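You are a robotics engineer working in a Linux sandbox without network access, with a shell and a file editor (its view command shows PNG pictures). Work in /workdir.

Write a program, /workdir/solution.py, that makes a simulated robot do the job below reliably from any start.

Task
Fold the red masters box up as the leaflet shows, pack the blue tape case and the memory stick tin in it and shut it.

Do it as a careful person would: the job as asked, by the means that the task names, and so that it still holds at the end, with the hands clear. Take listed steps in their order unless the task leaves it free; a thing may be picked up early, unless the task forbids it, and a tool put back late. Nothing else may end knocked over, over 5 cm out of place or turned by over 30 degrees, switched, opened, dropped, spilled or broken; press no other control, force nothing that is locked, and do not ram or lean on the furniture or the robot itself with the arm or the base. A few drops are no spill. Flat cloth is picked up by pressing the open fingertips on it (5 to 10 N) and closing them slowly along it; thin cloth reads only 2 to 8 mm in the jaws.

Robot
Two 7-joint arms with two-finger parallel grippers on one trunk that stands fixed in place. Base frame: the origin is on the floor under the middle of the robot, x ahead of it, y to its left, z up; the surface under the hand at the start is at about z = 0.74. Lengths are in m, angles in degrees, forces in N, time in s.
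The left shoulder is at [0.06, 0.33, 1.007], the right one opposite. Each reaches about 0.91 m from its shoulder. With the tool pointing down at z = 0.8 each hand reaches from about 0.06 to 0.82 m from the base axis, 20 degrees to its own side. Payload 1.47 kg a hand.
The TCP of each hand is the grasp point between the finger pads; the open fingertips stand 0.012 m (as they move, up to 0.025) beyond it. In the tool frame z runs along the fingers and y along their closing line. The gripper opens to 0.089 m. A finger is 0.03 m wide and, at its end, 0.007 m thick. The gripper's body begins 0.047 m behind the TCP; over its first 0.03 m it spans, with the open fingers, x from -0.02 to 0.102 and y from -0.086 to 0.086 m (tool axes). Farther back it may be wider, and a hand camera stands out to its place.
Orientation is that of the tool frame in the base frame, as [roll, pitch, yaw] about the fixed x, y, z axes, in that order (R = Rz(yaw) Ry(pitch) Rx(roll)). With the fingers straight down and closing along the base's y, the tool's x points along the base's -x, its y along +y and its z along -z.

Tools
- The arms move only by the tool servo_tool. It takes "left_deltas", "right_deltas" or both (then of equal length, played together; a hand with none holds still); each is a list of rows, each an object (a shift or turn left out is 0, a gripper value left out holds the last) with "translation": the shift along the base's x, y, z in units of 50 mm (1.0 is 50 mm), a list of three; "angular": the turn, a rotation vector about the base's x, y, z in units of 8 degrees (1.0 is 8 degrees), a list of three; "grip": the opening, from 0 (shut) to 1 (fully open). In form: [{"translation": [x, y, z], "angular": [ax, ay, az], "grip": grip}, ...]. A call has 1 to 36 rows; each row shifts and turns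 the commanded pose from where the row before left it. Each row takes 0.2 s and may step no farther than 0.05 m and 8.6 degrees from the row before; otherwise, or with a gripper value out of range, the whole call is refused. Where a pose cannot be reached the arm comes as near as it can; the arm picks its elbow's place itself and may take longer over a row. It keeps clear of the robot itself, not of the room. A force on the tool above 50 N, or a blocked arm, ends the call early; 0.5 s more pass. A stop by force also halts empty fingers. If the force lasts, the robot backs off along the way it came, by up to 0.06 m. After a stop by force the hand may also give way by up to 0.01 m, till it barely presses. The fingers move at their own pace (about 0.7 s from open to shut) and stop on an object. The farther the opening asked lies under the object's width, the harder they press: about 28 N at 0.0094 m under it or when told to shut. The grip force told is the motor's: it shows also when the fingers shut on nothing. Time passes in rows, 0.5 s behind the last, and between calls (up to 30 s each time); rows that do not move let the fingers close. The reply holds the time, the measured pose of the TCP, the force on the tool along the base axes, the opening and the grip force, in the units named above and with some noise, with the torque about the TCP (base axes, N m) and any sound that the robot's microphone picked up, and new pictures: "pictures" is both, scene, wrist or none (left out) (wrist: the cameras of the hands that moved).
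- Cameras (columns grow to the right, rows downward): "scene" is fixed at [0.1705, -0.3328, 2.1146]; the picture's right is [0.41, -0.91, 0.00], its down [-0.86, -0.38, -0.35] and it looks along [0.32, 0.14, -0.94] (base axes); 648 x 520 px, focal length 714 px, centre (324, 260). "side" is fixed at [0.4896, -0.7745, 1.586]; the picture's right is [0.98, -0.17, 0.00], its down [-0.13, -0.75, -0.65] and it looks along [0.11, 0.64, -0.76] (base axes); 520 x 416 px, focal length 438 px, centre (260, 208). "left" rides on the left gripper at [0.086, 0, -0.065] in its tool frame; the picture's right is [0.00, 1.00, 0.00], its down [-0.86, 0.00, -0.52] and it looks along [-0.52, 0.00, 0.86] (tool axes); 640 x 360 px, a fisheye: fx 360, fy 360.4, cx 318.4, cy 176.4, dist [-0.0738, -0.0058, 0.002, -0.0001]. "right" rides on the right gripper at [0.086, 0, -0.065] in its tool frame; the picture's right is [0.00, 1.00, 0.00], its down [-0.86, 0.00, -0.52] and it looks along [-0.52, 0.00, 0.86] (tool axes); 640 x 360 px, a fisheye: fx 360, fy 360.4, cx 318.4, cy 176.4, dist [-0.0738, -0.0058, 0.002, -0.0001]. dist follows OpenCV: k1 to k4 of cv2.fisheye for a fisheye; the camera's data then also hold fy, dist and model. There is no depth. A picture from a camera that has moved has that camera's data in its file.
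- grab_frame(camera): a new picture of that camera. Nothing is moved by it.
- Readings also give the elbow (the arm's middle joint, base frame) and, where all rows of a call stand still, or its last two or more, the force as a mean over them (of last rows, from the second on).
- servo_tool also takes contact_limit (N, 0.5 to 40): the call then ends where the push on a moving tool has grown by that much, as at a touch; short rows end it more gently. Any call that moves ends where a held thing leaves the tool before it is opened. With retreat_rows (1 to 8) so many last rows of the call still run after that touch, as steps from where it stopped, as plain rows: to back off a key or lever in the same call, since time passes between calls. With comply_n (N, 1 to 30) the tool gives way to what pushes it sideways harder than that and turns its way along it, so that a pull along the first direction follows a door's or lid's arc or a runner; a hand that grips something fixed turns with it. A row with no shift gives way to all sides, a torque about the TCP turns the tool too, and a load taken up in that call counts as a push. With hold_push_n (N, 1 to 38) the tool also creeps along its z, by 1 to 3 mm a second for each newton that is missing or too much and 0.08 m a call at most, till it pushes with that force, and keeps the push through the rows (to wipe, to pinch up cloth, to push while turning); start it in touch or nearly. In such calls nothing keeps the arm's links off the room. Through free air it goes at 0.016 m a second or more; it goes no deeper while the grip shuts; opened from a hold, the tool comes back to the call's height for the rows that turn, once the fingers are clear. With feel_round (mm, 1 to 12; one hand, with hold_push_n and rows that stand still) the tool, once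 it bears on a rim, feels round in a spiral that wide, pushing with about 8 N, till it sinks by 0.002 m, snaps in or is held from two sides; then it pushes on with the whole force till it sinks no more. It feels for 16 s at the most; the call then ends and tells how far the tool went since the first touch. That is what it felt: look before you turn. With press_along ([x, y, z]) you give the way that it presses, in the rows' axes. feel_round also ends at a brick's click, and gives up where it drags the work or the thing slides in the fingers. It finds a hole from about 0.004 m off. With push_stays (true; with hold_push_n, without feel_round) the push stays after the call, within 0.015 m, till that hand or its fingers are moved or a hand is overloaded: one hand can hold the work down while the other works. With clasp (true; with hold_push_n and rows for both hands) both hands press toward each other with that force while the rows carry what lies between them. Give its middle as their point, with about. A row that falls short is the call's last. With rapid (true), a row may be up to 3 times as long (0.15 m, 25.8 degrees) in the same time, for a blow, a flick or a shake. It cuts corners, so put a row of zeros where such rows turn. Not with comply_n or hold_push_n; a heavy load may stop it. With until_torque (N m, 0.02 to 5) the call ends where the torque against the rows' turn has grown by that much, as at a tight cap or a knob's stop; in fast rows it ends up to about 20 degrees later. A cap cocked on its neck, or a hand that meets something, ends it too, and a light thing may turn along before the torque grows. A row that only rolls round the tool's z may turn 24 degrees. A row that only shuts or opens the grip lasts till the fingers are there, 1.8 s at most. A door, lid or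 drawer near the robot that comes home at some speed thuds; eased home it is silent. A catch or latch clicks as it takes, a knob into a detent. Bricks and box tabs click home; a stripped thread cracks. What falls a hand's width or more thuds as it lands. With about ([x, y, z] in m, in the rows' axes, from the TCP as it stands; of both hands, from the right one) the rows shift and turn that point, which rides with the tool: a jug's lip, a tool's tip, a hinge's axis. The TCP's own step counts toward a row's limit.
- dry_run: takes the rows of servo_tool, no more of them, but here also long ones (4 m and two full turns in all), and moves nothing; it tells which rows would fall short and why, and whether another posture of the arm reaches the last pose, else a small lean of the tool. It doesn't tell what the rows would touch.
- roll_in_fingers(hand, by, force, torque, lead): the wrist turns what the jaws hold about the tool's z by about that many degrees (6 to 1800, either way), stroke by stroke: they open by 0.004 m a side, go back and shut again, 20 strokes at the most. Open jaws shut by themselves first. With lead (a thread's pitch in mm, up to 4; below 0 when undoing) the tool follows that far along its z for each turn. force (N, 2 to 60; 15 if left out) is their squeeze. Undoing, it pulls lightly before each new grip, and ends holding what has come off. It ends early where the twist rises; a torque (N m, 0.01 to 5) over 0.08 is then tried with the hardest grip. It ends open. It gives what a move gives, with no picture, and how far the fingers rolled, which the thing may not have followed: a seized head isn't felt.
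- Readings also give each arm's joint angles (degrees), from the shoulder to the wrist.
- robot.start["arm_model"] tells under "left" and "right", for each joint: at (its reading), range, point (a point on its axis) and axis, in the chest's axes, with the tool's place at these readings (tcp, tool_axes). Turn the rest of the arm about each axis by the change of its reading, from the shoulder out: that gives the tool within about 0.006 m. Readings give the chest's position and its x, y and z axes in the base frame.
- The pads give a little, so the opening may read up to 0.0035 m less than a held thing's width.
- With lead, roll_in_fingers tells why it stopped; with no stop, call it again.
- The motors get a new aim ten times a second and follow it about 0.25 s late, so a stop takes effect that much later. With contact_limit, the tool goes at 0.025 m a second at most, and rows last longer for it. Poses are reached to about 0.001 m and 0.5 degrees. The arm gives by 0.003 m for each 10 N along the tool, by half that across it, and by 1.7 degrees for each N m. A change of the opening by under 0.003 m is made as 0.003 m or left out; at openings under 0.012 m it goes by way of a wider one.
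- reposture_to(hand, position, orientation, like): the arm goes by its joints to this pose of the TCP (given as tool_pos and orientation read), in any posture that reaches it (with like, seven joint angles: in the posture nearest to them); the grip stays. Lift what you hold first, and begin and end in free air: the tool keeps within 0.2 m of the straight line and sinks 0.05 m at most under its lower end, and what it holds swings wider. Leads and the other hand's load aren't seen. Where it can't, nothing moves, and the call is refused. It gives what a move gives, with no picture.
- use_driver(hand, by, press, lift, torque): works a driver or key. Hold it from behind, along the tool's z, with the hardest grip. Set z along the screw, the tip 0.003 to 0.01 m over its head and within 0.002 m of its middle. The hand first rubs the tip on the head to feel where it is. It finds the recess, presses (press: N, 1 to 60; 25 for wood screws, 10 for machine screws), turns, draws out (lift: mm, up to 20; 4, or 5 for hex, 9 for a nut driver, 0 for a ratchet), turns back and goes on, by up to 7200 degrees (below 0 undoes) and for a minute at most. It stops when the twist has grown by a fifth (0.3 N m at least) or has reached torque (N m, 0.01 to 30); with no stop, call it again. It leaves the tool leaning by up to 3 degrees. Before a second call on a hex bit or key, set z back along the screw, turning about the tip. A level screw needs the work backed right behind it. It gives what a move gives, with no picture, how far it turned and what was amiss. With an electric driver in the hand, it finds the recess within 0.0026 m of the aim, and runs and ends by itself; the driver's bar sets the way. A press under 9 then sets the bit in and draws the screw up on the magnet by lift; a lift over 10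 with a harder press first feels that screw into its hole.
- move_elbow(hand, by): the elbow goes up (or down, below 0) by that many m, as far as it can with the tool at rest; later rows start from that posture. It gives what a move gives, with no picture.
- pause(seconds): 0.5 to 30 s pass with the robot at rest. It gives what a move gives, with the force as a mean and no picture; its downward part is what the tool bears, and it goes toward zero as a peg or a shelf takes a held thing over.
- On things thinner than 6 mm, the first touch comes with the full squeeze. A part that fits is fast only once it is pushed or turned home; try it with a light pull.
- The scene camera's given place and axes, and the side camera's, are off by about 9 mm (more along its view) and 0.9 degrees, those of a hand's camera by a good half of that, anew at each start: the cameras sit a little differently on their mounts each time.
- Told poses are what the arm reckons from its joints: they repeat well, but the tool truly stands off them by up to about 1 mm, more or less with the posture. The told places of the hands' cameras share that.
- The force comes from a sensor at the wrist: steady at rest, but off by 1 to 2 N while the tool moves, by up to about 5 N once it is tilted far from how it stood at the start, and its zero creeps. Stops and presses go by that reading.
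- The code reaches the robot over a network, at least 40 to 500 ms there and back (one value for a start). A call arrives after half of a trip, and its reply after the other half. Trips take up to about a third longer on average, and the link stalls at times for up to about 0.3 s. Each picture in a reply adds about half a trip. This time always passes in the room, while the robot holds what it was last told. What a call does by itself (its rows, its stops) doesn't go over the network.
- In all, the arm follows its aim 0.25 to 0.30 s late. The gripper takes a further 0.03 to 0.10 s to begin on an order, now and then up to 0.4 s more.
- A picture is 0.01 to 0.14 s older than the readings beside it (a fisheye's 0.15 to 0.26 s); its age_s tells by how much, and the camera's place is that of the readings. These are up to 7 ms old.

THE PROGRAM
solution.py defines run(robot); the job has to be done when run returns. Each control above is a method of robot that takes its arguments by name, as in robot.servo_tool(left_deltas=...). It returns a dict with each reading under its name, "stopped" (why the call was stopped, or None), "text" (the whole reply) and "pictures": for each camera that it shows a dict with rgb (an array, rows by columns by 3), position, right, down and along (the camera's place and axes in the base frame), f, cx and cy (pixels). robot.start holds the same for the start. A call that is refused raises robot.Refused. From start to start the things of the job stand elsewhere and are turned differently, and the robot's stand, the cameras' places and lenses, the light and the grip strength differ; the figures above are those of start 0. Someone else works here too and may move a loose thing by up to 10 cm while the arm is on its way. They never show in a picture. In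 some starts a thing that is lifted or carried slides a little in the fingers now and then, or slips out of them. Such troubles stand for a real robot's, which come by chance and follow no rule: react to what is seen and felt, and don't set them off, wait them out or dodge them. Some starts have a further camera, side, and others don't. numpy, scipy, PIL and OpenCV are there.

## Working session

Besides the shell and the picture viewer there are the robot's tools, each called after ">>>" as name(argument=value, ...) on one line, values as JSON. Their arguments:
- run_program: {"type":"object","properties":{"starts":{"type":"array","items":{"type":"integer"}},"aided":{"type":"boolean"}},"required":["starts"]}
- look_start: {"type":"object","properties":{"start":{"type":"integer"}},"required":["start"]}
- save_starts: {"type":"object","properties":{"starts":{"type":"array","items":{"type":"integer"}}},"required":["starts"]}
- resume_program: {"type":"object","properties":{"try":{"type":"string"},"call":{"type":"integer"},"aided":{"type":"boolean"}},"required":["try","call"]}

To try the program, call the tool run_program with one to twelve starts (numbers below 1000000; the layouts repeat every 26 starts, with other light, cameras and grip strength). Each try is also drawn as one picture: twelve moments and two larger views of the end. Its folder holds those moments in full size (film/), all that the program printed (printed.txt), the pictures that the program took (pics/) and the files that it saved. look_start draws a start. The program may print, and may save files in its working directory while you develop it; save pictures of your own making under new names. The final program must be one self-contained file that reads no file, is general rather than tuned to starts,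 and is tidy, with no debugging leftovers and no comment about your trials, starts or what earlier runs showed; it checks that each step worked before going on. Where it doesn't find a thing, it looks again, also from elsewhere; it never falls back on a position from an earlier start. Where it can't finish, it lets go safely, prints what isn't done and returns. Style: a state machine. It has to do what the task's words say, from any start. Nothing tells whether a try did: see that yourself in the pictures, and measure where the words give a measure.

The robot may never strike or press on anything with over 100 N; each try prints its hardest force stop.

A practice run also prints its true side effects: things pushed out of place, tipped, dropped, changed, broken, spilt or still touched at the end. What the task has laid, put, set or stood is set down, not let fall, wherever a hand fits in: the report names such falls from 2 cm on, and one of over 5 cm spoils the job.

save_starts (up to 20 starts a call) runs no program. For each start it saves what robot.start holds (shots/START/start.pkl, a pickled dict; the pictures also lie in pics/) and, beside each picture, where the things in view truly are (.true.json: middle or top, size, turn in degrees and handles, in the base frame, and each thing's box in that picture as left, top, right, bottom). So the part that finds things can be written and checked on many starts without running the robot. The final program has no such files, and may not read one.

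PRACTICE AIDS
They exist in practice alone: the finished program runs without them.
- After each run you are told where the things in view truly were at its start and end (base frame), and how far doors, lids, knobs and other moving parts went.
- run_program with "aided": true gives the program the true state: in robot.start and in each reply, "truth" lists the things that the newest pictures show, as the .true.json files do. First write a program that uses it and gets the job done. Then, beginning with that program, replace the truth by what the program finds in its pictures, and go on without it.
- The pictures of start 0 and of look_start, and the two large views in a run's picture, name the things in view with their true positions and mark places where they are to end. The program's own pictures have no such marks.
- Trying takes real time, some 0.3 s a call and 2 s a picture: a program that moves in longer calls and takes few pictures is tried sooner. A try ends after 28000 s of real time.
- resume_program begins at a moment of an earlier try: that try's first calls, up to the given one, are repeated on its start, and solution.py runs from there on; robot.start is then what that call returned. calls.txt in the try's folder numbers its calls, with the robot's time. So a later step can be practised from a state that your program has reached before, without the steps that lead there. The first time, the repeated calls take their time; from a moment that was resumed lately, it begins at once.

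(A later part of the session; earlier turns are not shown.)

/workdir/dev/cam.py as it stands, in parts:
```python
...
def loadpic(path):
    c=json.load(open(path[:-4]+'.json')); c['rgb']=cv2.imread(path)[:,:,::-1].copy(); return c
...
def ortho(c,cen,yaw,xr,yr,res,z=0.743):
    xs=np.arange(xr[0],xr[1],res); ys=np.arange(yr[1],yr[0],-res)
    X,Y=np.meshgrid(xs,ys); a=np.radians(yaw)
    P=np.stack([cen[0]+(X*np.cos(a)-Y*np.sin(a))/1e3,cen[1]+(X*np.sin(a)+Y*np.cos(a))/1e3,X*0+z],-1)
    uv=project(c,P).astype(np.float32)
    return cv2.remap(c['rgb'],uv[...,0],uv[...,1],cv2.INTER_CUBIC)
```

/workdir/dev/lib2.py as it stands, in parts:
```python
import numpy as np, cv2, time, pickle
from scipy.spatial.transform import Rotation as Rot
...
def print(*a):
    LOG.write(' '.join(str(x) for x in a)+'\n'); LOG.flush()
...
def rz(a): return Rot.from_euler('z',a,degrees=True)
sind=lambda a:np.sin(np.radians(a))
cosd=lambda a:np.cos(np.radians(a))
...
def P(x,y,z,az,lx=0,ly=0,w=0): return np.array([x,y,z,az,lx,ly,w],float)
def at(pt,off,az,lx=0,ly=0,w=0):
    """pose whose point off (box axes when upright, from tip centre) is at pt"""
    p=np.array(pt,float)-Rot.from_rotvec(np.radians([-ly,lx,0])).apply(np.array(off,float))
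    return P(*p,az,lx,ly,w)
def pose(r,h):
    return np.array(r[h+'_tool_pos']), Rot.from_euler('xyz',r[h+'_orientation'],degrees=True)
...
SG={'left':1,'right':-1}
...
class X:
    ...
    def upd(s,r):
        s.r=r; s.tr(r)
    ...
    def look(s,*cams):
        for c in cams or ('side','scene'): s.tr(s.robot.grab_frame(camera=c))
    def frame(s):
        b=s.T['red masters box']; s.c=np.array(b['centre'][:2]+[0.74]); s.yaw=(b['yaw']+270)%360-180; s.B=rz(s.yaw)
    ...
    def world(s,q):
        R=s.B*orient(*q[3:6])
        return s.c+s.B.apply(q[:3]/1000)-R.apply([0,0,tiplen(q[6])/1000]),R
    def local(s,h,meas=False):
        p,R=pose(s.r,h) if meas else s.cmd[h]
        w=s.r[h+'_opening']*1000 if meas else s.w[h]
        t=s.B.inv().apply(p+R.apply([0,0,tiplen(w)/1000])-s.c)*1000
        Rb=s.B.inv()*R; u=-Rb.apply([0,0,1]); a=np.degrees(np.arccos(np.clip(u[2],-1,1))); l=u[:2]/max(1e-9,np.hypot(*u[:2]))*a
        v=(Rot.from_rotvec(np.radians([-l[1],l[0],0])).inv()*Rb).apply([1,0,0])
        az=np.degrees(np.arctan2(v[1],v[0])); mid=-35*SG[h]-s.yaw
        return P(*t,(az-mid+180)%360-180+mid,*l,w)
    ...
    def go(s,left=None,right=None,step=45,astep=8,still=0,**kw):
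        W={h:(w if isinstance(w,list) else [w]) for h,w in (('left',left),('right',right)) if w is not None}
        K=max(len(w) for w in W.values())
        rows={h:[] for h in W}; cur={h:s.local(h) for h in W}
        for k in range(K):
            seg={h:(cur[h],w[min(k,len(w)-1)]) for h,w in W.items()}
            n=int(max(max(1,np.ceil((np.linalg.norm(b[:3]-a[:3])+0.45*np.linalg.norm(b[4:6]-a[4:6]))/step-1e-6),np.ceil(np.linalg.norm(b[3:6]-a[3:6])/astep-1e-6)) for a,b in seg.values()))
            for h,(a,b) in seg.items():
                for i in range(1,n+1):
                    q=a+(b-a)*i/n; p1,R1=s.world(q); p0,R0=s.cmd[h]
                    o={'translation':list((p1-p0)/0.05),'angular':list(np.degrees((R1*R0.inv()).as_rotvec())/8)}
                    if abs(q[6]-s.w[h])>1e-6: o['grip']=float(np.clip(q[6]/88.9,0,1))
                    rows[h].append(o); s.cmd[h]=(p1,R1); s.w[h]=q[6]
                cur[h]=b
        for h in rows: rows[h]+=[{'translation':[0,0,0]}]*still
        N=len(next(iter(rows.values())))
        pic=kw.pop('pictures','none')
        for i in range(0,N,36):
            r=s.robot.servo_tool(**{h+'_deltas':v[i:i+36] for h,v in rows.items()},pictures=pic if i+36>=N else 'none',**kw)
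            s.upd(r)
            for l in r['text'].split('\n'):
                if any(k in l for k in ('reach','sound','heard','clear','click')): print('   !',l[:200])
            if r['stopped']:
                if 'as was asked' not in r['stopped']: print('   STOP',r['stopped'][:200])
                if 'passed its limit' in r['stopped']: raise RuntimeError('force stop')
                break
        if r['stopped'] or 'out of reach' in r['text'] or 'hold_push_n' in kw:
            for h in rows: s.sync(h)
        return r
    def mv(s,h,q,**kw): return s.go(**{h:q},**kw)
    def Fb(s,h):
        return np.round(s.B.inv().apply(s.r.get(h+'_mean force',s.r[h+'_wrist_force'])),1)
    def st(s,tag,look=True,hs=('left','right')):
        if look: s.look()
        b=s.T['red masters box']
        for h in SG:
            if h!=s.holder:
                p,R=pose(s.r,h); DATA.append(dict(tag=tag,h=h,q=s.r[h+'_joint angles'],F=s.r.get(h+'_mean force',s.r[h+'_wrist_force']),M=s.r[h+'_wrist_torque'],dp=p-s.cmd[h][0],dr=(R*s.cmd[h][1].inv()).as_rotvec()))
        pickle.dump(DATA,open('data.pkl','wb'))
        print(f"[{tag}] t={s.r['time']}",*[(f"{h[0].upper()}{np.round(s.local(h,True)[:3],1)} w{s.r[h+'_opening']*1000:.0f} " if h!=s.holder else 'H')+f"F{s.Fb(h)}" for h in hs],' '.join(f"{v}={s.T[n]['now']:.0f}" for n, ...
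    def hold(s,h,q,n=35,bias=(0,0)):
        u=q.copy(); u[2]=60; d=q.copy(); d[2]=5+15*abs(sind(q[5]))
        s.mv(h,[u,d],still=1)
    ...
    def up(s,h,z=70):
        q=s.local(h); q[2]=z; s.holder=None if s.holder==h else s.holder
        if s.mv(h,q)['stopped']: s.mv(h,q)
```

```bash
cd /workdir
python3 - <<'EOF'
import re
s=open('/workdir/dev/lib2.py').read()
old=s[s.index("        N=len(next(iter(rows.values())))"):s.index("        if r['stopped'] or 'out of reach'")]
new='''        N=len(next(iter(rows.values())))
        pic=kw.pop('pictures','none')
        i=0
        while i<N:
            r=s.robot.servo_tool(**{h+'_deltas':v[i:i+36] for h,v in rows.items()},pictures=pic if i+36>=N else 'none',**kw)
            s.upd(r)
            for l in r['text'].split('\\n'):
                if any(k in l for k in ('reach','sound','heard','clear','click')): print('   !',l[:200])
            if r['stopped'] and 'held thing left' in r['stopped']:
                k=i+int(re.search(r'row (\\d+)',r['stopped']).group(1))-1
                k=min(k,N-1); print('   (slip',k,N,')')
                for h in rows:
                    p0,R0=pose(r,h); p1,R1,w1=aims[h][min(k,len(aims[h])-1)]
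                    d=(p1-p0)/0.05; a=np.degrees((R1*R0.inv()).as_rotvec())/8
                    m=int(max(np.linalg.norm(d),np.linalg.norm(a)))+1
                    rows[h][k:k+1]=[{'translation':list(d/m),'angular':list(a/m),'grip':float(np.clip(w1/88.9,0,1))}]*m
                    aims[h][k:k+1]=[(p1,R1,w1)]*m
                N=max(len(v) for v in rows.values())
                for h in rows: rows[h]+=[{'translation':[0,0,0]}]*(N-len(rows[h]))
                i=k; r['stopped']=None; continue
            if r['stopped']:
                if 'as was asked' not in r['stopped']: print('   STOP',r['stopped'][:200])
                if 'passed its limit' in r['stopped']: raise RuntimeError('force stop')
                break
            i+=36
'''
s=s.replace(old,new)
s=s.replace("rows={h:[] for h in W};","rows={h:[] for h in W}; aims={h:[] for h in W};")
s=s.replace("rows[h].append(o);","rows[h].append(o); aims[h].append((p1,R1,q[6]));")
s=s.replace("for h in rows: rows[h]+=[{'translation':[0,0,0]}]*still","for h in rows: rows[h]+=[{'translation':[0,0,0]}]*still; aims[h]+=[(*s.cmd[h],s.w[h])]*still")
s=s.replace("import numpy as np, cv2,","import re, numpy as np, cv2,")
open('/workdir/dev/lib2.py','w').write(s)
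EOF
cat > dev/e13.py <<'EOF'
def chain(fw,wt,iw,r,off=1.5):
    d=lambda a:np.array([-cosd(a),sind(a)])
    a=fw+wt+iw
    return np.array([-71.5,1.5])+38.1*d(fw)+6.8*d(fw+wt)+r*d(a)+off*d(a-90)
def roll2(x,h,y=5):
    g=SG[h]; az=90*g
    def R(p,l,w): return at([p[0],g*y,p[1]],[w/2,0,0],az,l,0,w)
    def Q(px,z,l): return R((px,z),l,(px+75)/cosd(l))
    r=21
    x.mv(h,[R((-80,85),-20,40),R(chain(53,57,24,r,6),-20,40)]+[R(chain(fw,57,24,r),-20,40) for fw in (60,70,80,88)],step=8); x.st('fw')
    x.mv(h,[Q(-45,41,-20),Q(-45,32,-15),Q(-45,22,-8),Q(-47,12,0)],step=4,astep=3,still=2); x.st('down')
    for px,z in ((-52,11),(-56,14),(-60,18),(-63,21),(-66,25)):
        x.mv(h,Q(px,z,0),step=2,still=1); x.st(f'close {px} {z}'); print(x.r[h+'_grasp_force'],x.r[h+'_opening'])
    x.mv(h,Q(-66,12,0),step=2,still=1); x.st('down'); print(x.r[h+'_grasp_force'],x.r[h+'_opening'])
    x.mv(h,P(-68,g*y,12,az,w=0),still=3); x.st('pinch');print(x.r[h+'_opening'],x.r[h+'_grasp_force'])
    x.mv(h,P(-68,g*y,12,az,w=40),still=2); x.st('open'); x.up(h,70); x.st('up')
def run(robot):
    x=X(robot); x.holder='left'
    x.look(); x.frame(); roll2(x,'right')
EOF
cat dev/lib2.py dev/e13.py > solution.py
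```

```text
(no output)
```

>>> resume_program(try="037_start25", call=200, aided=true)

```text
start 25: the program ran to its end; ended at 292 s after 36 calls; force stops 0; side effects: mb box is still touched; picture: runs/040_start25/film.png
truly, at the start (base frame, m): red masters box middle [0.56, -0.007, 0.741], turned -96.0 degrees; blue tape case middle [0.416, 0.279, 0.748], turned -84.0 degrees; red masters box inside top [0.562, -0.007, 0.743], turned -96.0 degrees; memory stick tin middle [0.495, -0.238, 0.748], turned -86.0 degrees; red masters box right front ear middle [0.458, -0.108, 0.741], turned to 0.0 degrees (shut 90.0, open 0.0); red masters box right side middle [0.549, -0.117, 0.741], turned to 0.0 degrees (shut 90.0, open 0.0); red masters box right back ear middle [0.639, -0.126, 0.741], turned to 0.0 degrees (shut 90.0, open 0.0); red masters box left front ear middle [0.479, 0.112, 0.741], turned to 0.0 degrees (shut 90.0, open 0.0); red masters box front wall middle [0.469, 0.002, 0.741], turned to -0.0 degrees (shut 90.0, open 0.0); red masters box wall top middle [0.447, 0.004, 0.741], turned to 0.0 degrees (shut 90.0, open 0.0); red masters box inner wall middle [0.425, 0.006, 0.741], turned to 0.0 degrees (shut 90.0, open 0.0); red masters box left side middle [0.571, 0.103, 0.741], turned to 0.0 degrees (shut 90.0, open 0.0); red masters box back wall middle [0.65, -0.016, 0.741], turned to 0.0 degrees (shut 90.0, open 0.0); red masters box right lid wing middle [0.728, -0.125, 0.741], turned to 0.0 degrees (shut 90.0, open 0.0); red masters box left back ear middle [0.66, 0.094, 0.741], turned to 0.0 degrees (shut 90.0, open 0.0); box leaflet middle [0.776, -0.38, 0.873], turned -74.0 degrees
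truly, at the end (base frame, m): red masters box middle [0.516, 0.051, 0.741], turned -90.0 degrees; blue tape case middle [0.416, 0.279, 0.748], turned -84.0 degrees; red masters box inside top [0.518, 0.051, 0.743], turned -90.0 degrees; memory stick tin middle [0.495, -0.238, 0.748], turned -86.0 degrees; red masters box left back ear middle [0.587, 0.121, 0.76], turned to 81.8 degrees (shut 90.0, open 0.0); red masters box wall top middle [0.448, 0.051, 0.78], turned to 76.5 degrees (shut 90.0, open 0.0); red masters box left side middle [0.516, 0.143, 0.761], turned to 90.0 degrees (shut 90.0, open 0.0); red masters box inner wall middle [0.451, 0.051, 0.762], turned to 102.1 degrees (shut 90.0, open 0.0); red masters box front wall middle [0.444, 0.051, 0.761], turned to 89.4 degrees (shut 90.0, open 0.0); red masters box back wall middle [0.607, 0.052, 0.742], turned to 0.2 degrees (shut 90.0, open 0.0); red masters box right front ear middle [0.448, -0.017, 0.76], turned to 89.5 degrees (shut 90.0, open 0.0); red masters box left front ear middle [0.448, 0.119, 0.76], turned to 89.5 degrees (shut 90.0, open 0.0); red masters box right back ear middle [0.588, -0.019, 0.76], turned to 82.4 degrees (shut 90.0, open 0.0); red masters box right side middle [0.517, -0.04, 0.761], turned to 89.8 degrees (shut 90.0, open 0.0); red masters box lid middle [0.692, 0.052, 0.742], turned to -0.1 degrees (shut 90.0, open 0.0); red masters box left lid wing middle [0.695, 0.153, 0.742], turned to 0.0 degrees (shut 90.0, open 0.0)
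truly, parts that move: red masters box right front ear turns from 90 (shut) to 0 (open) degrees: 0 at the start, 0 to 89.9 on the way, 89.5 at the end; red masters box right side turns from 90 (shut) to 0 (open) degrees: 0 at the start, 0 to 90 on the way, 89.8 at the end; red masters box right back ear turns from 90 (shut) to 0 (open) degrees: 0 at the start, 0 to 82.4 on the way, 82.4 at the end; red masters box left front ear turns from 90 (shut) to 0 (open) degrees: 0 at the start, 0 to 89.9 on the way, 89.5 at the end; red masters box front wall turns from 90 (shut) to 0 (open) degrees: -0 at the start, -0 to 90.6 on the way, 89.4 at the end; red masters box wall top turns from 90 (shut) to 0 (open) degrees: 0 at the start, 0 to 97.8 on the way, 76.5 at the end; red masters box inner wall turns from 90 (shut) to 0 (open) degrees: 0 at the start, 0 to 110.1 on the way, 102.1 at the end; red masters box left side turns from 90 (shut) to 0 (open) degrees: 0 at the start, 0 to 90 on the way, 90 at the end
```

```bash
cd /workdir && ./L
```

```text
/workdir/runs/040_start25
[fw] t=264.7 HF[-2.  -0.9 35.2] R[-66.2  -4.1  42.5] w38 F[ 0.3 -0.1  0.6] LS=89 RS=88 LF=88 RF=88 LB=82 RB=82 FW=76 WT=68 IW=25 [0. 0. 1.] -90.0 0
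[down] t=269.4 HF[-1.9 -0.8 35. ] R[-60.5  -4.   13.7] w28 F[1.5 0.1 3.4] RS=90 LF=89 RF=89 FW=88 WT=98 IW=47 [0. 0. 1.] -90.0 0
[close -52 11] t=271.4 HF[-1.9 -0.9 34.8] R[-63.1  -3.9  12.8] w22 F[ 0.9 -0.4  4.1] IW=56 [0. 0. 1.] -90.0 0
4.3 0.0224
[close -56 14] t=273.4 HF[-2.2 -0.8 35.3] R[-63.5  -4.   12.7] w22 F[ 5.9  2.9 -3.2] IW=59 [0. 0. 1.] -90.0 0
8.5 0.0215
[close -60 18] t=276.1 HF[-2.7 -0.7 35.5] R[-65.   -4.1  13.2] w19 F[ 9.7  5.4 -9.3] WT=86 IW=76 [0. 0. 1.] -90.0 0
12.4 0.0188
   (slip 2 3 )
[close -63 21] t=279.5 HF[-2.5 -0.9 35.6] R[-68.   -5.9  18.6] w12 F[ 6.2  2.6 -5.6] FW=89 WT=72 IW=101 [-1.  0.  1.] -90.0 0
6.1 0.0125
[close -66 25] t=281.6 HF[-3.  -0.6 35.8] R[-68.2  -6.1  19.3] w12 F[ 9.6  4.2 -5.9] IW=102 [-1.  0.  1.] -90.0 0
10.7 0.0119
[down] t=284.5 HF[-2.3 -0.8 35.1] R[-68.3  -6.1  19.4] w12 F[ 0.  -5.5 13.5] WT=71 [-1.  0.  1.] -90.0 0
9.4 0.0116
[pinch] t=286.7 HF[-2.  -0.8 34.7] R[-68.9  -6.   19.2] w9 F[-6.1 -8.  17.9] FW=91 IW=110 [-1.  0.  1.] -90.0 0
0.0092 23.1
[open] t=289.9 HF[-2.6 -0.8 35.3] R[-68.1  -5.   11.6] w40 F[1.  0.2 0. ] FW=89 WT=76 IW=103 [-1.  0.  1.] -90.0 0
[up] t=291.6 HF[-2.4 -0.7 34.8] R[-68.9  -5.5  69.8] w40 F[ 0.9 -0.1 -0.4]  [-1.  0.  1.] -90.0 0
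```

```bash
cd /workdir && tail -1 runs/040_start25/calls.txt; cat > dev/e14.py <<'EOF'
def run(robot):
    x=X(robot); x.holder='left'
    x.look(); x.frame(); h='right'
    x.mv(h,[P(-66,-5,60,-90),P(-66,-5,47,-90)],still=2); x.st('above')
    for n in (3,6,10,15,20,30):
        r=x.mv(h,P(-66,-5,25,-90),step=2,contact_limit=n if n==3 else 5); x.st(f'press'); print(r['text'][-600:])
    x.up(h,70); x.st('up')
EOF
cat dev/lib2.py dev/e14.py > solution.py
```

```text
236 292.1 s grab_frame
```

>>> resume_program(try="040_start25", call=236, aided=true)

```text
start 25: the program ran to its end; ended at 308 s after 26 calls; force stops 0; side effects: mb box is still touched; picture: runs/041_start25/film.png
truly, at the start (base frame, m): red masters box middle [0.56, -0.007, 0.741], turned -96.0 degrees; blue tape case middle [0.416, 0.279, 0.748], turned -84.0 degrees; red masters box inside top [0.562, -0.007, 0.743], turned -96.0 degrees; memory stick tin middle [0.495, -0.238, 0.748], turned -86.0 degrees; red masters box right front ear middle [0.458, -0.108, 0.741], turned to 0.0 degrees (shut 90.0, open 0.0); red masters box right side middle [0.549, -0.117, 0.741], turned to 0.0 degrees (shut 90.0, open 0.0); red masters box right back ear middle [0.639, -0.126, 0.741], turned to 0.0 degrees (shut 90.0, open 0.0); red masters box left front ear middle [0.479, 0.112, 0.741], turned to 0.0 degrees (shut 90.0, open 0.0); red masters box front wall middle [0.469, 0.002, 0.741], turned to -0.0 degrees (shut 90.0, open 0.0); red masters box wall top middle [0.447, 0.004, 0.741], turned to 0.0 degrees (shut 90.0, open 0.0); red masters box inner wall middle [0.425, 0.006, 0.741], turned to 0.0 degrees (shut 90.0, open 0.0); red masters box left side middle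 [0.571, 0.103, 0.741], turned to 0.0 degrees (shut 90.0, open 0.0); red masters box back wall middle [0.65, -0.016, 0.741], turned to 0.0 degrees (shut 90.0, open 0.0); red masters box right lid wing middle [0.728, -0.125, 0.741], turned to 0.0 degrees (shut 90.0, open 0.0); red masters box left back ear middle [0.66, 0.094, 0.741], turned to 0.0 degrees (shut 90.0, open 0.0); box leaflet middle [0.776, -0.38, 0.873], turned -74.0 degrees
truly, at the end (base frame, m): red masters box middle [0.516, 0.051, 0.741], turned -90.0 degrees; blue tape case middle [0.416, 0.279, 0.748], turned -84.0 degrees; red masters box inside top [0.518, 0.051, 0.743], turned -90.0 degrees; memory stick tin middle [0.495, -0.238, 0.748], turned -86.0 degrees; red masters box left back ear middle [0.587, 0.121, 0.76], turned to 81.8 degrees (shut 90.0, open 0.0); red masters box wall top middle [0.448, 0.051, 0.78], turned to 81.0 degrees (shut 90.0, open 0.0); red masters box left side middle [0.516, 0.143, 0.761], turned to 90.0 degrees (shut 90.0, open 0.0); red masters box inner wall middle [0.452, 0.051, 0.762], turned to 97.8 degrees (shut 90.0, open 0.0); red masters box front wall middle [0.444, 0.051, 0.761], turned to 89.3 degrees (shut 90.0, open 0.0); red masters box back wall middle [0.607, 0.052, 0.742], turned to 0.2 degrees (shut 90.0, open 0.0); red masters box right front ear middle [0.448, -0.017, 0.76], turned to 89.5 degrees (shut 90.0, open 0.0); red masters box left front ear middle [0.448, 0.119, 0.76], turned to 89.5 degrees (shut 90.0, open 0.0); red masters box right back ear middle [0.588, -0.019, 0.76], turned to 82.4 degrees (shut 90.0, open 0.0); red masters box right side middle [0.517, -0.04, 0.761], turned to 89.8 degrees (shut 90.0, open 0.0); red masters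 box lid middle [0.693, 0.052, 0.742], turned to -0.1 degrees (shut 90.0, open 0.0); red masters box left lid wing middle [0.695, 0.153, 0.742], turned to 0.0 degrees (shut 90.0, open 0.0)
truly, parts that move: red masters box right front ear turns from 90 (shut) to 0 (open) degrees: 0 at the start, 0 to 89.9 on the way, 89.5 at the end; red masters box right side turns from 90 (shut) to 0 (open) degrees: 0 at the start, 0 to 90 on the way, 89.8 at the end; red masters box right back ear turns from 90 (shut) to 0 (open) degrees: 0 at the start, 0 to 82.4 on the way, 82.4 at the end; red masters box left front ear turns from 90 (shut) to 0 (open) degrees: 0 at the start, 0 to 89.9 on the way, 89.5 at the end; red masters box front wall turns from 90 (shut) to 0 (open) degrees: -0 at the start, -0 to 90.6 on the way, 89.3 at the end; red masters box wall top turns from 90 (shut) to 0 (open) degrees: 0 at the start, 0 to 97.8 on the way, 81 at the end; red masters box inner wall turns from 90 (shut) to 0 (open) degrees: 0 at the start, 0 to 110.1 on the way, 97.8 at the end; red masters box left side turns from 90 (shut) to 0 (open) degrees: 0 at the start, 0 to 90 on the way, 90 at the end
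```

```bash
cd /workdir && ./L | grep -v -e joint -e elbow -e chest -e torque -e orient -e grasp -e opening
```

```text
/workdir/runs/041_start25
[above] t=294.3 HF[-2.6 -0.7 35.3] R[-65.9  -4.8  47. ] w0 F[ 1.1  0.  -0.1] LS=90 RS=90 LF=90 RF=90 LB=82 RB=82 FW=89 WT=77 IW=102 [0. 0. 1.] -90.0 0
   ! heard: click, click
[press] t=296.7 HF[-2.5 -0.7 35.1] R[-66.1  -5.1  42.3] w0 F[1.2 0.  0.2] WT=81 IW=98 [0. 0. 1.] -90.0 0
179.7, -0.1, -90.0]
right_wrist_force: [1.2, 0.0, 0.2]
heard: click, click
stopped in row 5 (right hand): the force on the tool changed by as much as was asked; the commanded pose now lies on the row's line, as far along as the tool got
[press] t=298.6 HF[-2.5 -0.7 35.3] R[-65.9  -5.   42.2] w0 F[ 1.1  0.  -0.1]  [0. 0. 1.] -90.0 0
right_wrist_force: [1.1, 0.0, -0.1]
stopped in row 3 (right hand): the force on the tool changed by as much as was asked; the commanded pose now lies on the row's line, as far along as the tool got
[press] t=300.5 HF[-2.5 -0.9 35.2] R[-66.1  -4.9  42.3] w0 F[ 1.1  0.  -0.1]  [0. 0. 1.] -90.0 0
right_wrist_force: [1.1, 0.0, -0.1]
stopped in row 3 (right hand): the force on the tool changed by as much as was asked; the commanded pose now lies on the row's line, as far along as the tool got
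[press] t=302.4 HF[-2.4 -0.6 35. ] R[-66.2  -4.8  42.4] w0 F[ 1.  -0.2 -0.2]  [0. 0. 1.] -90.0 0
right_wrist_force: [1.0, -0.2, -0.2]
stopped in row 3 (right hand): the force on the tool changed by as much as was asked; the commanded pose now lies on the row's line, as far along as the tool got
[press] t=304.3 HF[-2.4 -0.6 35.2] R[-65.8  -4.7  42.2] w0 F[ 1.   0.1 -0.1]  [0. 0. 1.] -90.0 0

right_wrist_force: [1.0, 0.1, -0.1]
stopped in row 3 (right hand): the force on the tool changed by as much as was asked; the commanded pose now lies on the row's line, as far along as the tool got
[press] t=306.2 HF[-2.4 -0.7 35.1] R[-66.4  -4.8  42.3] w0 F[ 1.1 -0.3  0.3]  [0. 0. 1.] -90.0 0

right_wrist_force: [1.1, -0.3, 0.3]
stopped in row 3 (right hand): the force on the tool changed by as much as was asked; the commanded pose now lies on the row's line, as far along as the tool got
[up] t=307.8 HF[-2.1 -0.7 34.7] R[-66.1  -5.2  69.5] w0 F[ 0.9  0.  -0.2]  [0. 0. 1.] -90.0 0
```

```bash
cd /workdir
tail -1 runs/041_start25/calls.txt; cat tools_truth.py; python3 - <<'EOF'
import json,glob
for s in (25,0,7):
    d={}
    for f in glob.glob(f'/workdir/shots/{s}/**/*.true.json',recursive=True):
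        j=json.load(open(f))
        for t in (j if isinstance(j,list) else j.get('things',j)):
            d[t['name']]=t
    for k,t in d.items():
        if any(w in k for w in ('wing','flap','lid','tape','tin','back wall','leaflet')): print(s,{a:b for a,b in t.items() if a!='box'})
EOF
```

```text
262 308.3 s grab_frame
import pickle,json,cv2,numpy as np
def truth(s):
    T={}
    for c in ('scene','side','left','right'):
        try:
            for t in json.load(open(f'shots/{s}/pics/000_{c}.true.json'))['things']: T[t['name']]=t
        except Exception as e: pass
    return T
25 {'name': 'blue tape case', 'centre': [0.416, 0.279, 0.748], 'size': [0.08, 0.057, 0.016], 'yaw': -84.0, 'tilt': 0, 'foot_top_z': [0.74, 0.756]}
25 {'name': 'memory stick tin', 'centre': [0.495, -0.238, 0.748], 'size': [0.094, 0.044, 0.017], 'yaw': -86.0, 'tilt': 0, 'foot_top_z': [0.74, 0.757]}
25 {'name': 'red masters box back wall', 'centre': [0.65, -0.016, 0.741], 'moves': 'turns', 'axis': [-0.1, -1.0, 0.0], 'pivot': [0.631, -0.014, 0.741], 'now': 0.0, 'shut_open': [90.0, 0.0]}
25 {'name': 'red masters box right lid wing', 'centre': [0.728, -0.125, 0.741], 'handles': [[0.735, -0.134, 0.741]], 'moves': 'turns', 'axis': [-1.0, 0.1, 0.0], 'pivot': [0.727, -0.111, 0.741], 'now': 0.0, 'shut_open': [90.0, 0.0]}
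25 {'name': 'box leaflet', 'centre': [0.776, -0.38, 0.873], 'size': [0.42, 0.193, 0.265], 'yaw': -74.0, 'tilt': 0, 'foot_top_z': [0.74, 1.005]}
0 {'name': 'blue tape case', 'centre': [0.537, 0.216, 0.748], 'size': [0.08, 0.057, 0.016], 'yaw': -83.0, 'tilt': 0, 'foot_top_z': [0.74, 0.756]}
0 {'name': 'memory stick tin', 'centre': [0.52, -0.261, 0.748], 'size': [0.094, 0.044, 0.017], 'yaw': -95.0, 'tilt': 0, 'foot_top_z': [0.74, 0.757]}
0 {'name': 'red masters box back wall', 'centre': [0.653, 0.029, 0.741], 'moves': 'turns', 'axis': [0.28, -0.96, 0.0], 'pivot': [0.635, 0.024, 0.741], 'now': 0.0, 'shut_open': [90.0, 0.0]}
0 {'name': 'red masters box left lid wing', 'centre': [0.71, 0.151, 0.741], 'handles': [[0.716, 0.161, 0.741]], 'moves': 'turns', 'axis': [0.96, 0.28, 0.0], 'pivot': [0.712, 0.137, 0.741], 'now': 0.0, 'shut_open': [90.0, 0.0]}
0 {'name': 'red masters box lid', 'centre': [0.736, 0.053, 0.741], 'moves': 'turns', 'axis': [0.28, -0.96, 0.0], 'pivot': [0.672, 0.034, 0.741], 'now': 0.0, 'shut_open': [90.0, 0.0]}
7 {'name': 'blue tape case', 'centre': [0.555, 0.181, 0.748], 'size': [0.08, 0.057, 0.016], 'yaw': -90.0, 'tilt': 0, 'foot_top_z': [0.74, 0.756]}
7 {'name': 'memory stick tin', 'centre': [0.545, -0.315, 0.748], 'size': [0.094, 0.044, 0.017], 'yaw': -88.0, 'tilt': 0, 'foot_top_z': [0.74, 0.757]}
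7 {'name': 'red masters box back wall', 'centre': [0.589, -0.058, 0.741], 'moves': 'turns', 'axis': [-0.4, -0.92, 0.0], 'pivot': [0.572, -0.051, 0.741], 'now': -0.0, 'shut_open': [90.0, 0.0]}
7 {'name': 'red masters box left lid wing', 'centre': [0.71, -0.001, 0.741], 'handles': [[0.721, 0.003, 0.741]], 'moves': 'turns', 'axis': [0.92, -0.4, 0.0], 'pivot': [0.702, -0.013, 0.741], 'now': 0.0, 'shut_open': [90.0, 0.0]}
7 {'name': 'red masters box lid', 'centre': [0.668, -0.092, 0.741], 'moves': 'turns', 'axis': [-0.4, -0.92, 0.0], 'pivot': [0.606, -0.066, 0.741], 'now': 0.0, 'shut_open': [90.0, 0.0]}
```

View /workdir/runs/041_start25/film.png

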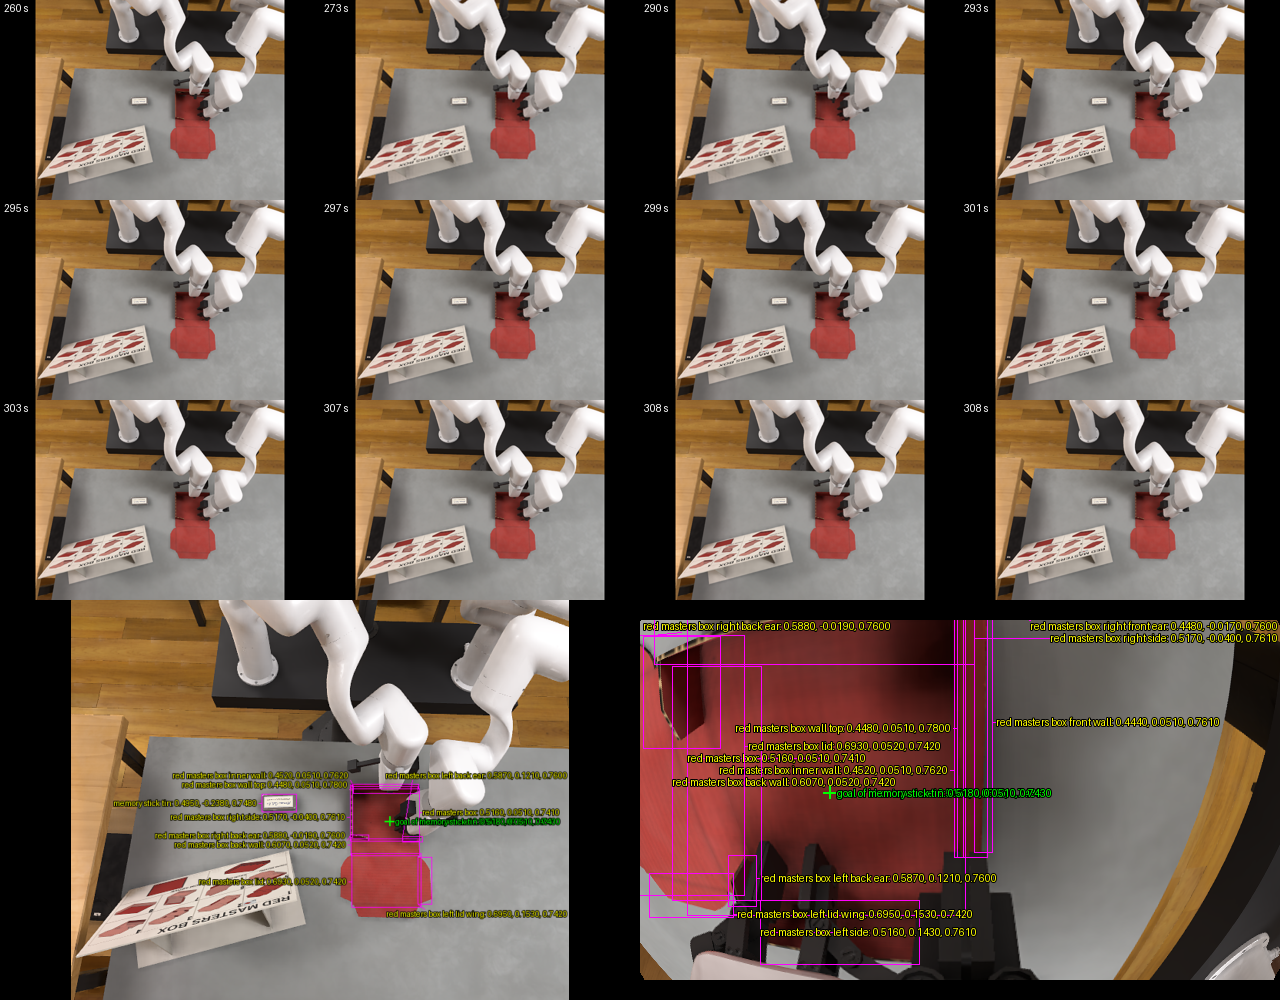

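```bash
cd /workdir && cat dev/cam.py dev/o1.py; ls shots/0/pics; cat shots/0/pics/000_left.json
```

```text
import numpy as np, cv2, json
def loadpic(path):
    c=json.load(open(path[:-4]+'.json')); c['rgb']=cv2.imread(path)[:,:,::-1].copy(); return c
def project(c,P):
    Q=(P-np.array(c['position']))@np.array([c['right'],c['down'],c['along']]).T
    if c.get('model')=='fisheye':
        r=np.hypot(Q[...,0],Q[...,1]); th=np.arctan2(r,Q[...,2]); k=c['dist']
        td=th*(1+k[0]*th**2+k[1]*th**4+k[2]*th**6+k[3]*th**8)/np.maximum(r,1e-9)
        return np.stack([c['f']*Q[...,0]*td+c['cx'],c['fy']*Q[...,1]*td+c['cy']],-1)
    return np.stack([c['f']*Q[...,0]/Q[...,2]+c['cx'],c['f']*Q[...,1]/Q[...,2]+c['cy']],-1)
def ortho(c,cen,yaw,xr,yr,res,z=0.743):
    xs=np.arange(xr[0],xr[1],res); ys=np.arange(yr[1],yr[0],-res)
    X,Y=np.meshgrid(xs,ys); a=np.radians(yaw)
    P=np.stack([cen[0]+(X*np.cos(a)-Y*np.sin(a))/1e3,cen[1]+(X*np.sin(a)+Y*np.cos(a))/1e3,X*0+z],-1)
    uv=project(c,P).astype(np.float32)
    return cv2.remap(c['rgb'],uv[...,0],uv[...,1],cv2.INTER_CUBIC)
import sys; sys.path.insert(0,'dev'); sys.path.insert(0,'.')
from cam import *
from tools_truth import truth
ims=[]
for run,s,names in (('003_start0',0,['007_right','009_right','011_right']),('012_start24',24,['003_left','005_left','006_left'])):
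    b=truth(s)['red masters box']
    for n in names:
        c=loadpic(f'runs/{run}/pics/{n}.png')
        print(n,np.round(c['position'],3),np.round(c['along'],2))
        ims.append(ortho(c,b['centre'],b['yaw']+90,(-180,300),(-150,150),1.0))
cv2.imwrite('v/o1.png',np.vstack([np.hstack(ims[:3]),np.hstack(ims[3:])])[:,:,::-1])
000_left.json
000_left.png
000_left.true.json
000_right.json
000_right.png
000_right.true.json
000_scene.json
000_scene.png
000_scene.true.json
000_side.json
000_side.png
000_side.true.json
{"position": [0.3525, 0.1458, 1.0547], "right": [0.0009, 1.0, -0.0004], "down": [0.8559, -0.0005, 0.5171], "along": [0.5171, -0.0008, -0.8559], "f": 360.0, "cx": 318.4, "cy": 176.4, "fy": 360.4, "dist": [-0.0738, -0.0058, 0.002, -0.0001], "model": "fisheye", "age_s": 0.175}
```

```bash
cd /workdir && cat > dev/e15.py <<'EOF'
def run(robot):
    x=X(robot); x.holder='left'
    x.look(); x.frame(); h='right'
    x.mv(h,[P(-66,-5,47,-90),P(-66,-5,35,-90)],step=3,still=3); x.st('pressed')
    x.mv(h,[P(-66,-5,70,-90),P(-20,-200,120,-90)]); x.up('left',70); x.st('free'); x.frame(); print(x.c,x.yaw)
    x.mv('left',[P(150,20,130,90)],still=3,pictures='wrist')
    x.mv('left',[P(160,-20,150,90)],still=3,pictures='wrist')
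    x.mv('left',[P(140,0,150,0)],still=3,pictures='wrist')
    x.mv('left',[P(140,0,150,-90)],still=3,pictures='wrist')
EOF
cat dev/lib2.py dev/e15.py > solution.py
```

```text
(no output)
```

>>> resume_program(try="041_start25", call=262, aided=true)

```text
start 25: the program ran to its end; ended at 331 s after 14 calls; force stops 0; side effects: none; picture: runs/042_start25/film.png
truly, at the start (base frame, m): red masters box middle [0.56, -0.007, 0.741], turned -96.0 degrees; blue tape case middle [0.416, 0.279, 0.748], turned -84.0 degrees; red masters box inside top [0.562, -0.007, 0.743], turned -96.0 degrees; memory stick tin middle [0.495, -0.238, 0.748], turned -86.0 degrees; red masters box right front ear middle [0.458, -0.108, 0.741], turned to 0.0 degrees (shut 90.0, open 0.0); red masters box right side middle [0.549, -0.117, 0.741], turned to 0.0 degrees (shut 90.0, open 0.0); red masters box right back ear middle [0.639, -0.126, 0.741], turned to 0.0 degrees (shut 90.0, open 0.0); red masters box left front ear middle [0.479, 0.112, 0.741], turned to 0.0 degrees (shut 90.0, open 0.0); red masters box front wall middle [0.469, 0.002, 0.741], turned to -0.0 degrees (shut 90.0, open 0.0); red masters box wall top middle [0.447, 0.004, 0.741], turned to 0.0 degrees (shut 90.0, open 0.0); red masters box inner wall middle [0.425, 0.006, 0.741], turned to 0.0 degrees (shut 90.0, open 0.0); red masters box left side middle [0.571, 0.103, 0.741], turned to 0.0 degrees (shut 90.0, open 0.0); red masters box back wall middle [0.65, -0.016, 0.741], turned to 0.0 degrees (shut 90.0, open 0.0); red masters box right lid wing middle [0.728, -0.125, 0.741], turned to 0.0 degrees (shut 90.0, open 0.0); red masters box left back ear middle [0.66, 0.094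, 0.741], turned to 0.0 degrees (shut 90.0, open 0.0); box leaflet middle [0.776, -0.38, 0.873], turned -74.0 degrees
truly, at the end (base frame, m): red masters box middle [0.511, 0.054, 0.741], turned -89.0 degrees; blue tape case middle [0.416, 0.279, 0.748], turned -84.0 degrees; red masters box inside top [0.513, 0.054, 0.743], turned -89.0 degrees; memory stick tin middle [0.495, -0.238, 0.748], turned -86.0 degrees; red masters box right side middle [0.512, -0.038, 0.761], turned to 89.8 degrees (shut 90.0, open 0.0); red masters box lid middle [0.687, 0.056, 0.742], turned to -0.0 degrees (shut 90.0, open 0.0); red masters box back wall middle [0.602, 0.055, 0.742], turned to 0.0 degrees (shut 90.0, open 0.0); red masters box left back ear middle [0.581, 0.124, 0.76], turned to 81.8 degrees (shut 90.0, open 0.0); red masters box right back ear middle [0.583, -0.015, 0.76], turned to 82.3 degrees (shut 90.0, open 0.0); red masters box right front ear middle [0.443, -0.015, 0.76], turned to 89.5 degrees (shut 90.0, open 0.0); red masters box left lid wing middle [0.689, 0.157, 0.742], turned to 0.0 degrees (shut 90.0, open 0.0); red masters box right lid wing middle [0.691, -0.046, 0.742], turned to 0.0 degrees (shut 90.0, open 0.0); red masters box lid flap middle [0.768, 0.056, 0.742], turned to -0.0 degrees (shut 90.0, open 0.0); red masters box left side middle [0.51, 0.145, 0.761], turned to 90.0 degrees (shut 90.0, open 0.0); red masters box wall top middle [0.442, 0.053, 0.78], turned to 81.2 degrees (shut 90.0, open 0.0); red masters box inner wall middle [0.446, 0.053, 0.762], turned to 97.6 degrees (shut 90.0, open 0.0)
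truly, parts that move: red masters box right front ear turns from 90 (shut) to 0 (open) degrees: 0 at the start, 0 to 90.1 on the way, 89.5 at the end; red masters box right side turns from 90 (shut) to 0 (open) degrees: 0 at the start, 0 to 89.8 on the way, 89.8 at the end; red masters box right back ear turns from 90 (shut) to 0 (open) degrees: 0 at the start, 0 to 82.4 on the way, 82.3 at the end; red masters box left front ear turns from 90 (shut) to 0 (open) degrees: 0 at the start, 0 to 0 on the way, 0 at the end; red masters box front wall turns from 90 (shut) to 0 (open) degrees: -0 at the start, -0 to 90.7 on the way, 89.3 at the end; red masters box wall top turns from 90 (shut) to 0 (open) degrees: 0 at the start, 0 to 81.2 on the way, 81.2 at the end; red masters box inner wall turns from 90 (shut) to 0 (open) degrees: 0 at the start, 0 to 102.1 on the way, 97.6 at the end; red masters box left side turns from 90 (shut) to 0 (open) degrees: 0 at the start, 0 to 90 on the way, 90 at the end
```

```bash
cd /workdir && ./L; tail -12 runs/042*/calls.txt; python3 - <<'EOF'
import sys,glob; sys.path.insert(0,'dev')
from cam import *
ims=[]
for f in sorted(glob.glob('runs/042*/pics/*_left.png'))[-4:]:
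    c=loadpic(f); im=ortho(c,(0.516,0.051),0,(50,300),(-140,140),0.5).copy()
    for x in range(50,300,25): cv2.line(im,((x-50)*2,0),((x-50)*2,8),(255,255,0)); cv2.putText(im,str(x),((x-50)*2-10,20),0,.35,(255,255,0))
    for y in range(-125,126,25): cv2.line(im,(0,(140-y)*2),(8,(140-y)*2),(255,255,0)); cv2.putText(im,str(y),(10,(140-y)*2+4),0,.35,(255,255,0))
    ims.append(im)
cv2.imwrite('v/a.png',np.vstack([np.hstack(ims[:2]),np.hstack(ims[2:4])])[:,:,::-1])
EOF
```

```text
/workdir/runs/042_start25
[pressed] t=312.8 HF[-2.  -0.7 34.9] R[-64.8  -4.6  41.6] w0 F[-1.3 -3.8 11.2] LS=90 RS=90 RF=90 LB=82 RB=82 FW=91 WT=81 IW=98 [0. 0. 1.] -90.0 0
   (slip 1 2 )
[free] t=318.3 L[28.9 39.3 70.3] w25 F[-0.1  0.   0.2] R[ -20.  -200.1  120. ] w0 F[ 1.1  0.  -0.3] FW=89 [-5.  3.  1.] -89.0 0
[0.51 0.05 0.74] 1.0
265 312.8 s servo_tool
266 313.0 s grab_frame
267 313.3 s grab_frame
268 315.4 s servo_tool
269 316.6 s servo_tool
270 318.3 s servo_tool
271 318.5 s grab_frame
272 318.8 s grab_frame
273 321.1 s servo_tool
274 322.9 s servo_tool
275 326.7 s servo_tool
276 330.6 s servo_tool
```

View /workdir/v/a.png

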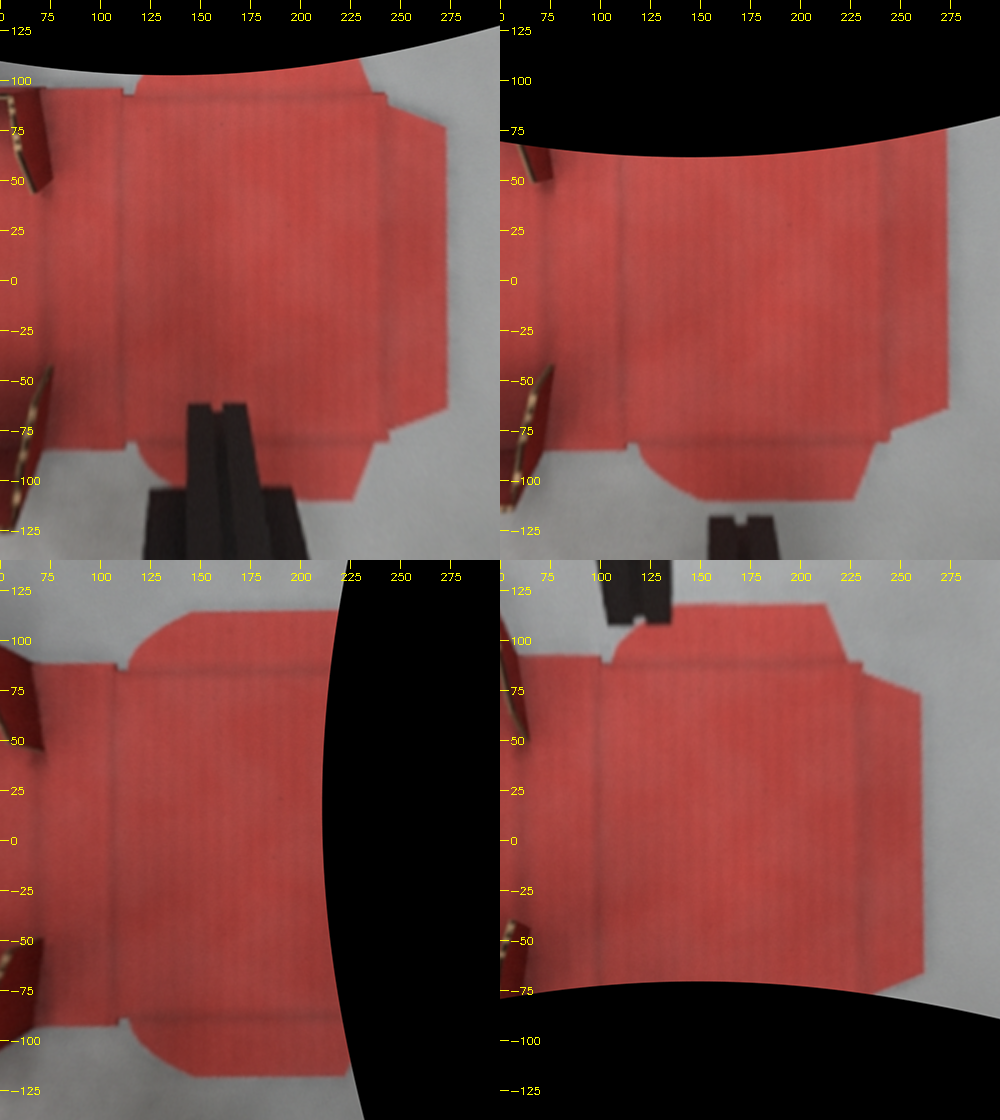

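```bash
cd /workdir
cat > dev/steps4.py <<'EOF'
def backwall(x,h):
    g=SG[h]; az=90*g; s=88
    T=lambda a,y,z0:P(71.5+s*cosd(a),g*(y+15),z0+s*sind(a),az)
    x.mv(h,[T(0,124,60),T(0,124,4)],still=1)
    x.mv(h,T(0,124,-6),step=2,contact_limit=2)
    z0=x.local(h,True)[2]; y=116.5-7
    x.mv(h,T(0,y,z0),step=4,still=1); x.st('pre')
    for aa in ((5,10,15,20),(25,30,40),(50,60),(70,80)):
        x.mv(h,[T(a,y,z0) for a in aa],step=8); x.st(f'up {aa[-1]}')
    x.mv(h,[T(a,y,z0) for a in range(70,-1,-10)],step=8,still=2); x.st('down')
    x.mv(h,[T(0,124,z0+1),T(0,124,60)]); x.st('off')
def fold(x,h,c,n,L,az,top,pre=14,lean=(0,0)):
    c=np.array(c,float); n=np.array(n,float); r=L-7
    T=lambda d,z:P(*(c+n*(d+15)),z,az,*lean)
    x.mv(h,[T(L+8,60),T(L+8,4)],still=1)
    x.mv(h,T(L+8,-6),step=2,contact_limit=2)
    z0=x.local(h,True)[2]
    x.mv(h,T(L-pre,z0-0.3),step=4,still=1)
    x.st('pre',False)
    x.mv(h,[T((L-pre)*cosd(a),z0+(L-pre*np.interp(a,[0,50],[0,0.6]))*sind(a)) for a in range(5,56,5)])
    x.st('lifted')
    arc=lambda a:T(r*cosd(a)+1.5*sind(a),1.5+r*sind(a)-1.5*cosd(a))
    x.mv(h,[T(L+6,L*.66),T(L+6,3)],step=15); x.st('behind')
    x.mv(h,[T(L-4,5),arc(40),arc(60)],step=8)
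    def ang():
        q=x.local(h,True); dy=15-(q[:2]-c)@n; dz=q[2]-1.5
        return 180-np.degrees(np.arctan2(dz,dy)-1.5/np.hypot(dy,dz))
    k=top+4
    x.mv(h,[arc(a) for a in np.linspace(80,k,7)],step=8,still=8)
    for i in range(3):
        e=top-ang(); x.st(f'top {ang():.1f}')
        if e<1: break
        k+=e; x.mv(h,arc(k),still=6)
    x.upd(x.robot.pause(seconds=3)); x.st(f'top {ang():.1f}')
    x.mv(h,[arc(a) for a in np.linspace(top,90,5)]+[T(18,30),T(28,70)],step=10); x.st('done')
def carry2(x,h,q,tx,ty,tyaw):
    u=q.copy(); u[2]=70; u[6]=40; d=q.copy(); d[6]=40
    x.mv(h,[u,d,q],still=4); x.st('pinched')
    d=np.array([tx,ty,0.74])-x.c; da=tyaw-x.yaw
    k=int(max(np.linalg.norm(d)/0.02,abs(da)/5))+1
    q=x.local(h); rows=[]
    for i in range(k):
        x.c=x.c+d/k; x.yaw+=da/k; x.B=rz(x.yaw)
        p1,R1=x.world(q); p0,R0=x.cmd[h]; x.cmd[h]=(p1,R1)
        rows.append({'translation':list((p1-p0)/0.05),'angular':list(np.degrees((R1*R0.inv()).as_rotvec())/8)})
    x.upd(x.robot.servo_tool(**{h+'_deltas':rows})); print(x.r['stopped']); x.st('carried')
    q[6]=40; x.mv(h,q,still=2); x.mv(h,u); x.st('let go'); x.frame(); print(x.c,x.yaw)
EOF
cat > dev/e16.py <<'EOF'
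def run(robot):
    x=X(robot); x.look(); x.frame()
    x.go(left=P(100,160,80,90),right=P(0,-140,80,-90))
    x.hold('right',P(25,-25,0,-90,w=40),bias=(0,3)); x.st('hold'); x.frame()
    backwall(x,'left')
    x.up('right'); x.look(); x.frame()
    x.hold('right',P(165,-40,0,-90,-12,0,w=0),bias=(0,7)); x.st('hold'); x.frame()
    fold(x,'left',(165,87),(0,1),29.5,90,163)
    x.up('right'); x.go(right=P(100,-160,80,-90)); x.mv('right',P(100,-160,80,90)); x.look(); x.frame()
    x.hold('left',P(165,55,0,90,0,15,w=0),bias=(0,-7)); x.st('hold'); x.frame()
    fold(x,'right',(165,-87),(0,-1),29.5,90,163)
    x.mv('right',P(0,-160,80,90)); x.up('left'); x.go(left=P(100,300,120,90),right=P(-68,-60,80,-90)); x.look(); x.frame()
    carry2(x,'right',P(-68,0,18,-90),0.55,-0.03,90)
    x.mv('left',P(330,0,100,0))
    x.hold('right',P(165,0,0,-90,-22,0,w=0),bias=(7,0)); x.st('hold'); x.frame()
    fold(x,'left',(242.5,0),(1,0),31,0,165)
    x.up('right'); x.go(right=P(-100,0,100,-90)); x.st('end')
EOF
cat dev/lib2.py dev/steps4.py dev/e16.py > solution.py
```

```text
(no output)
```

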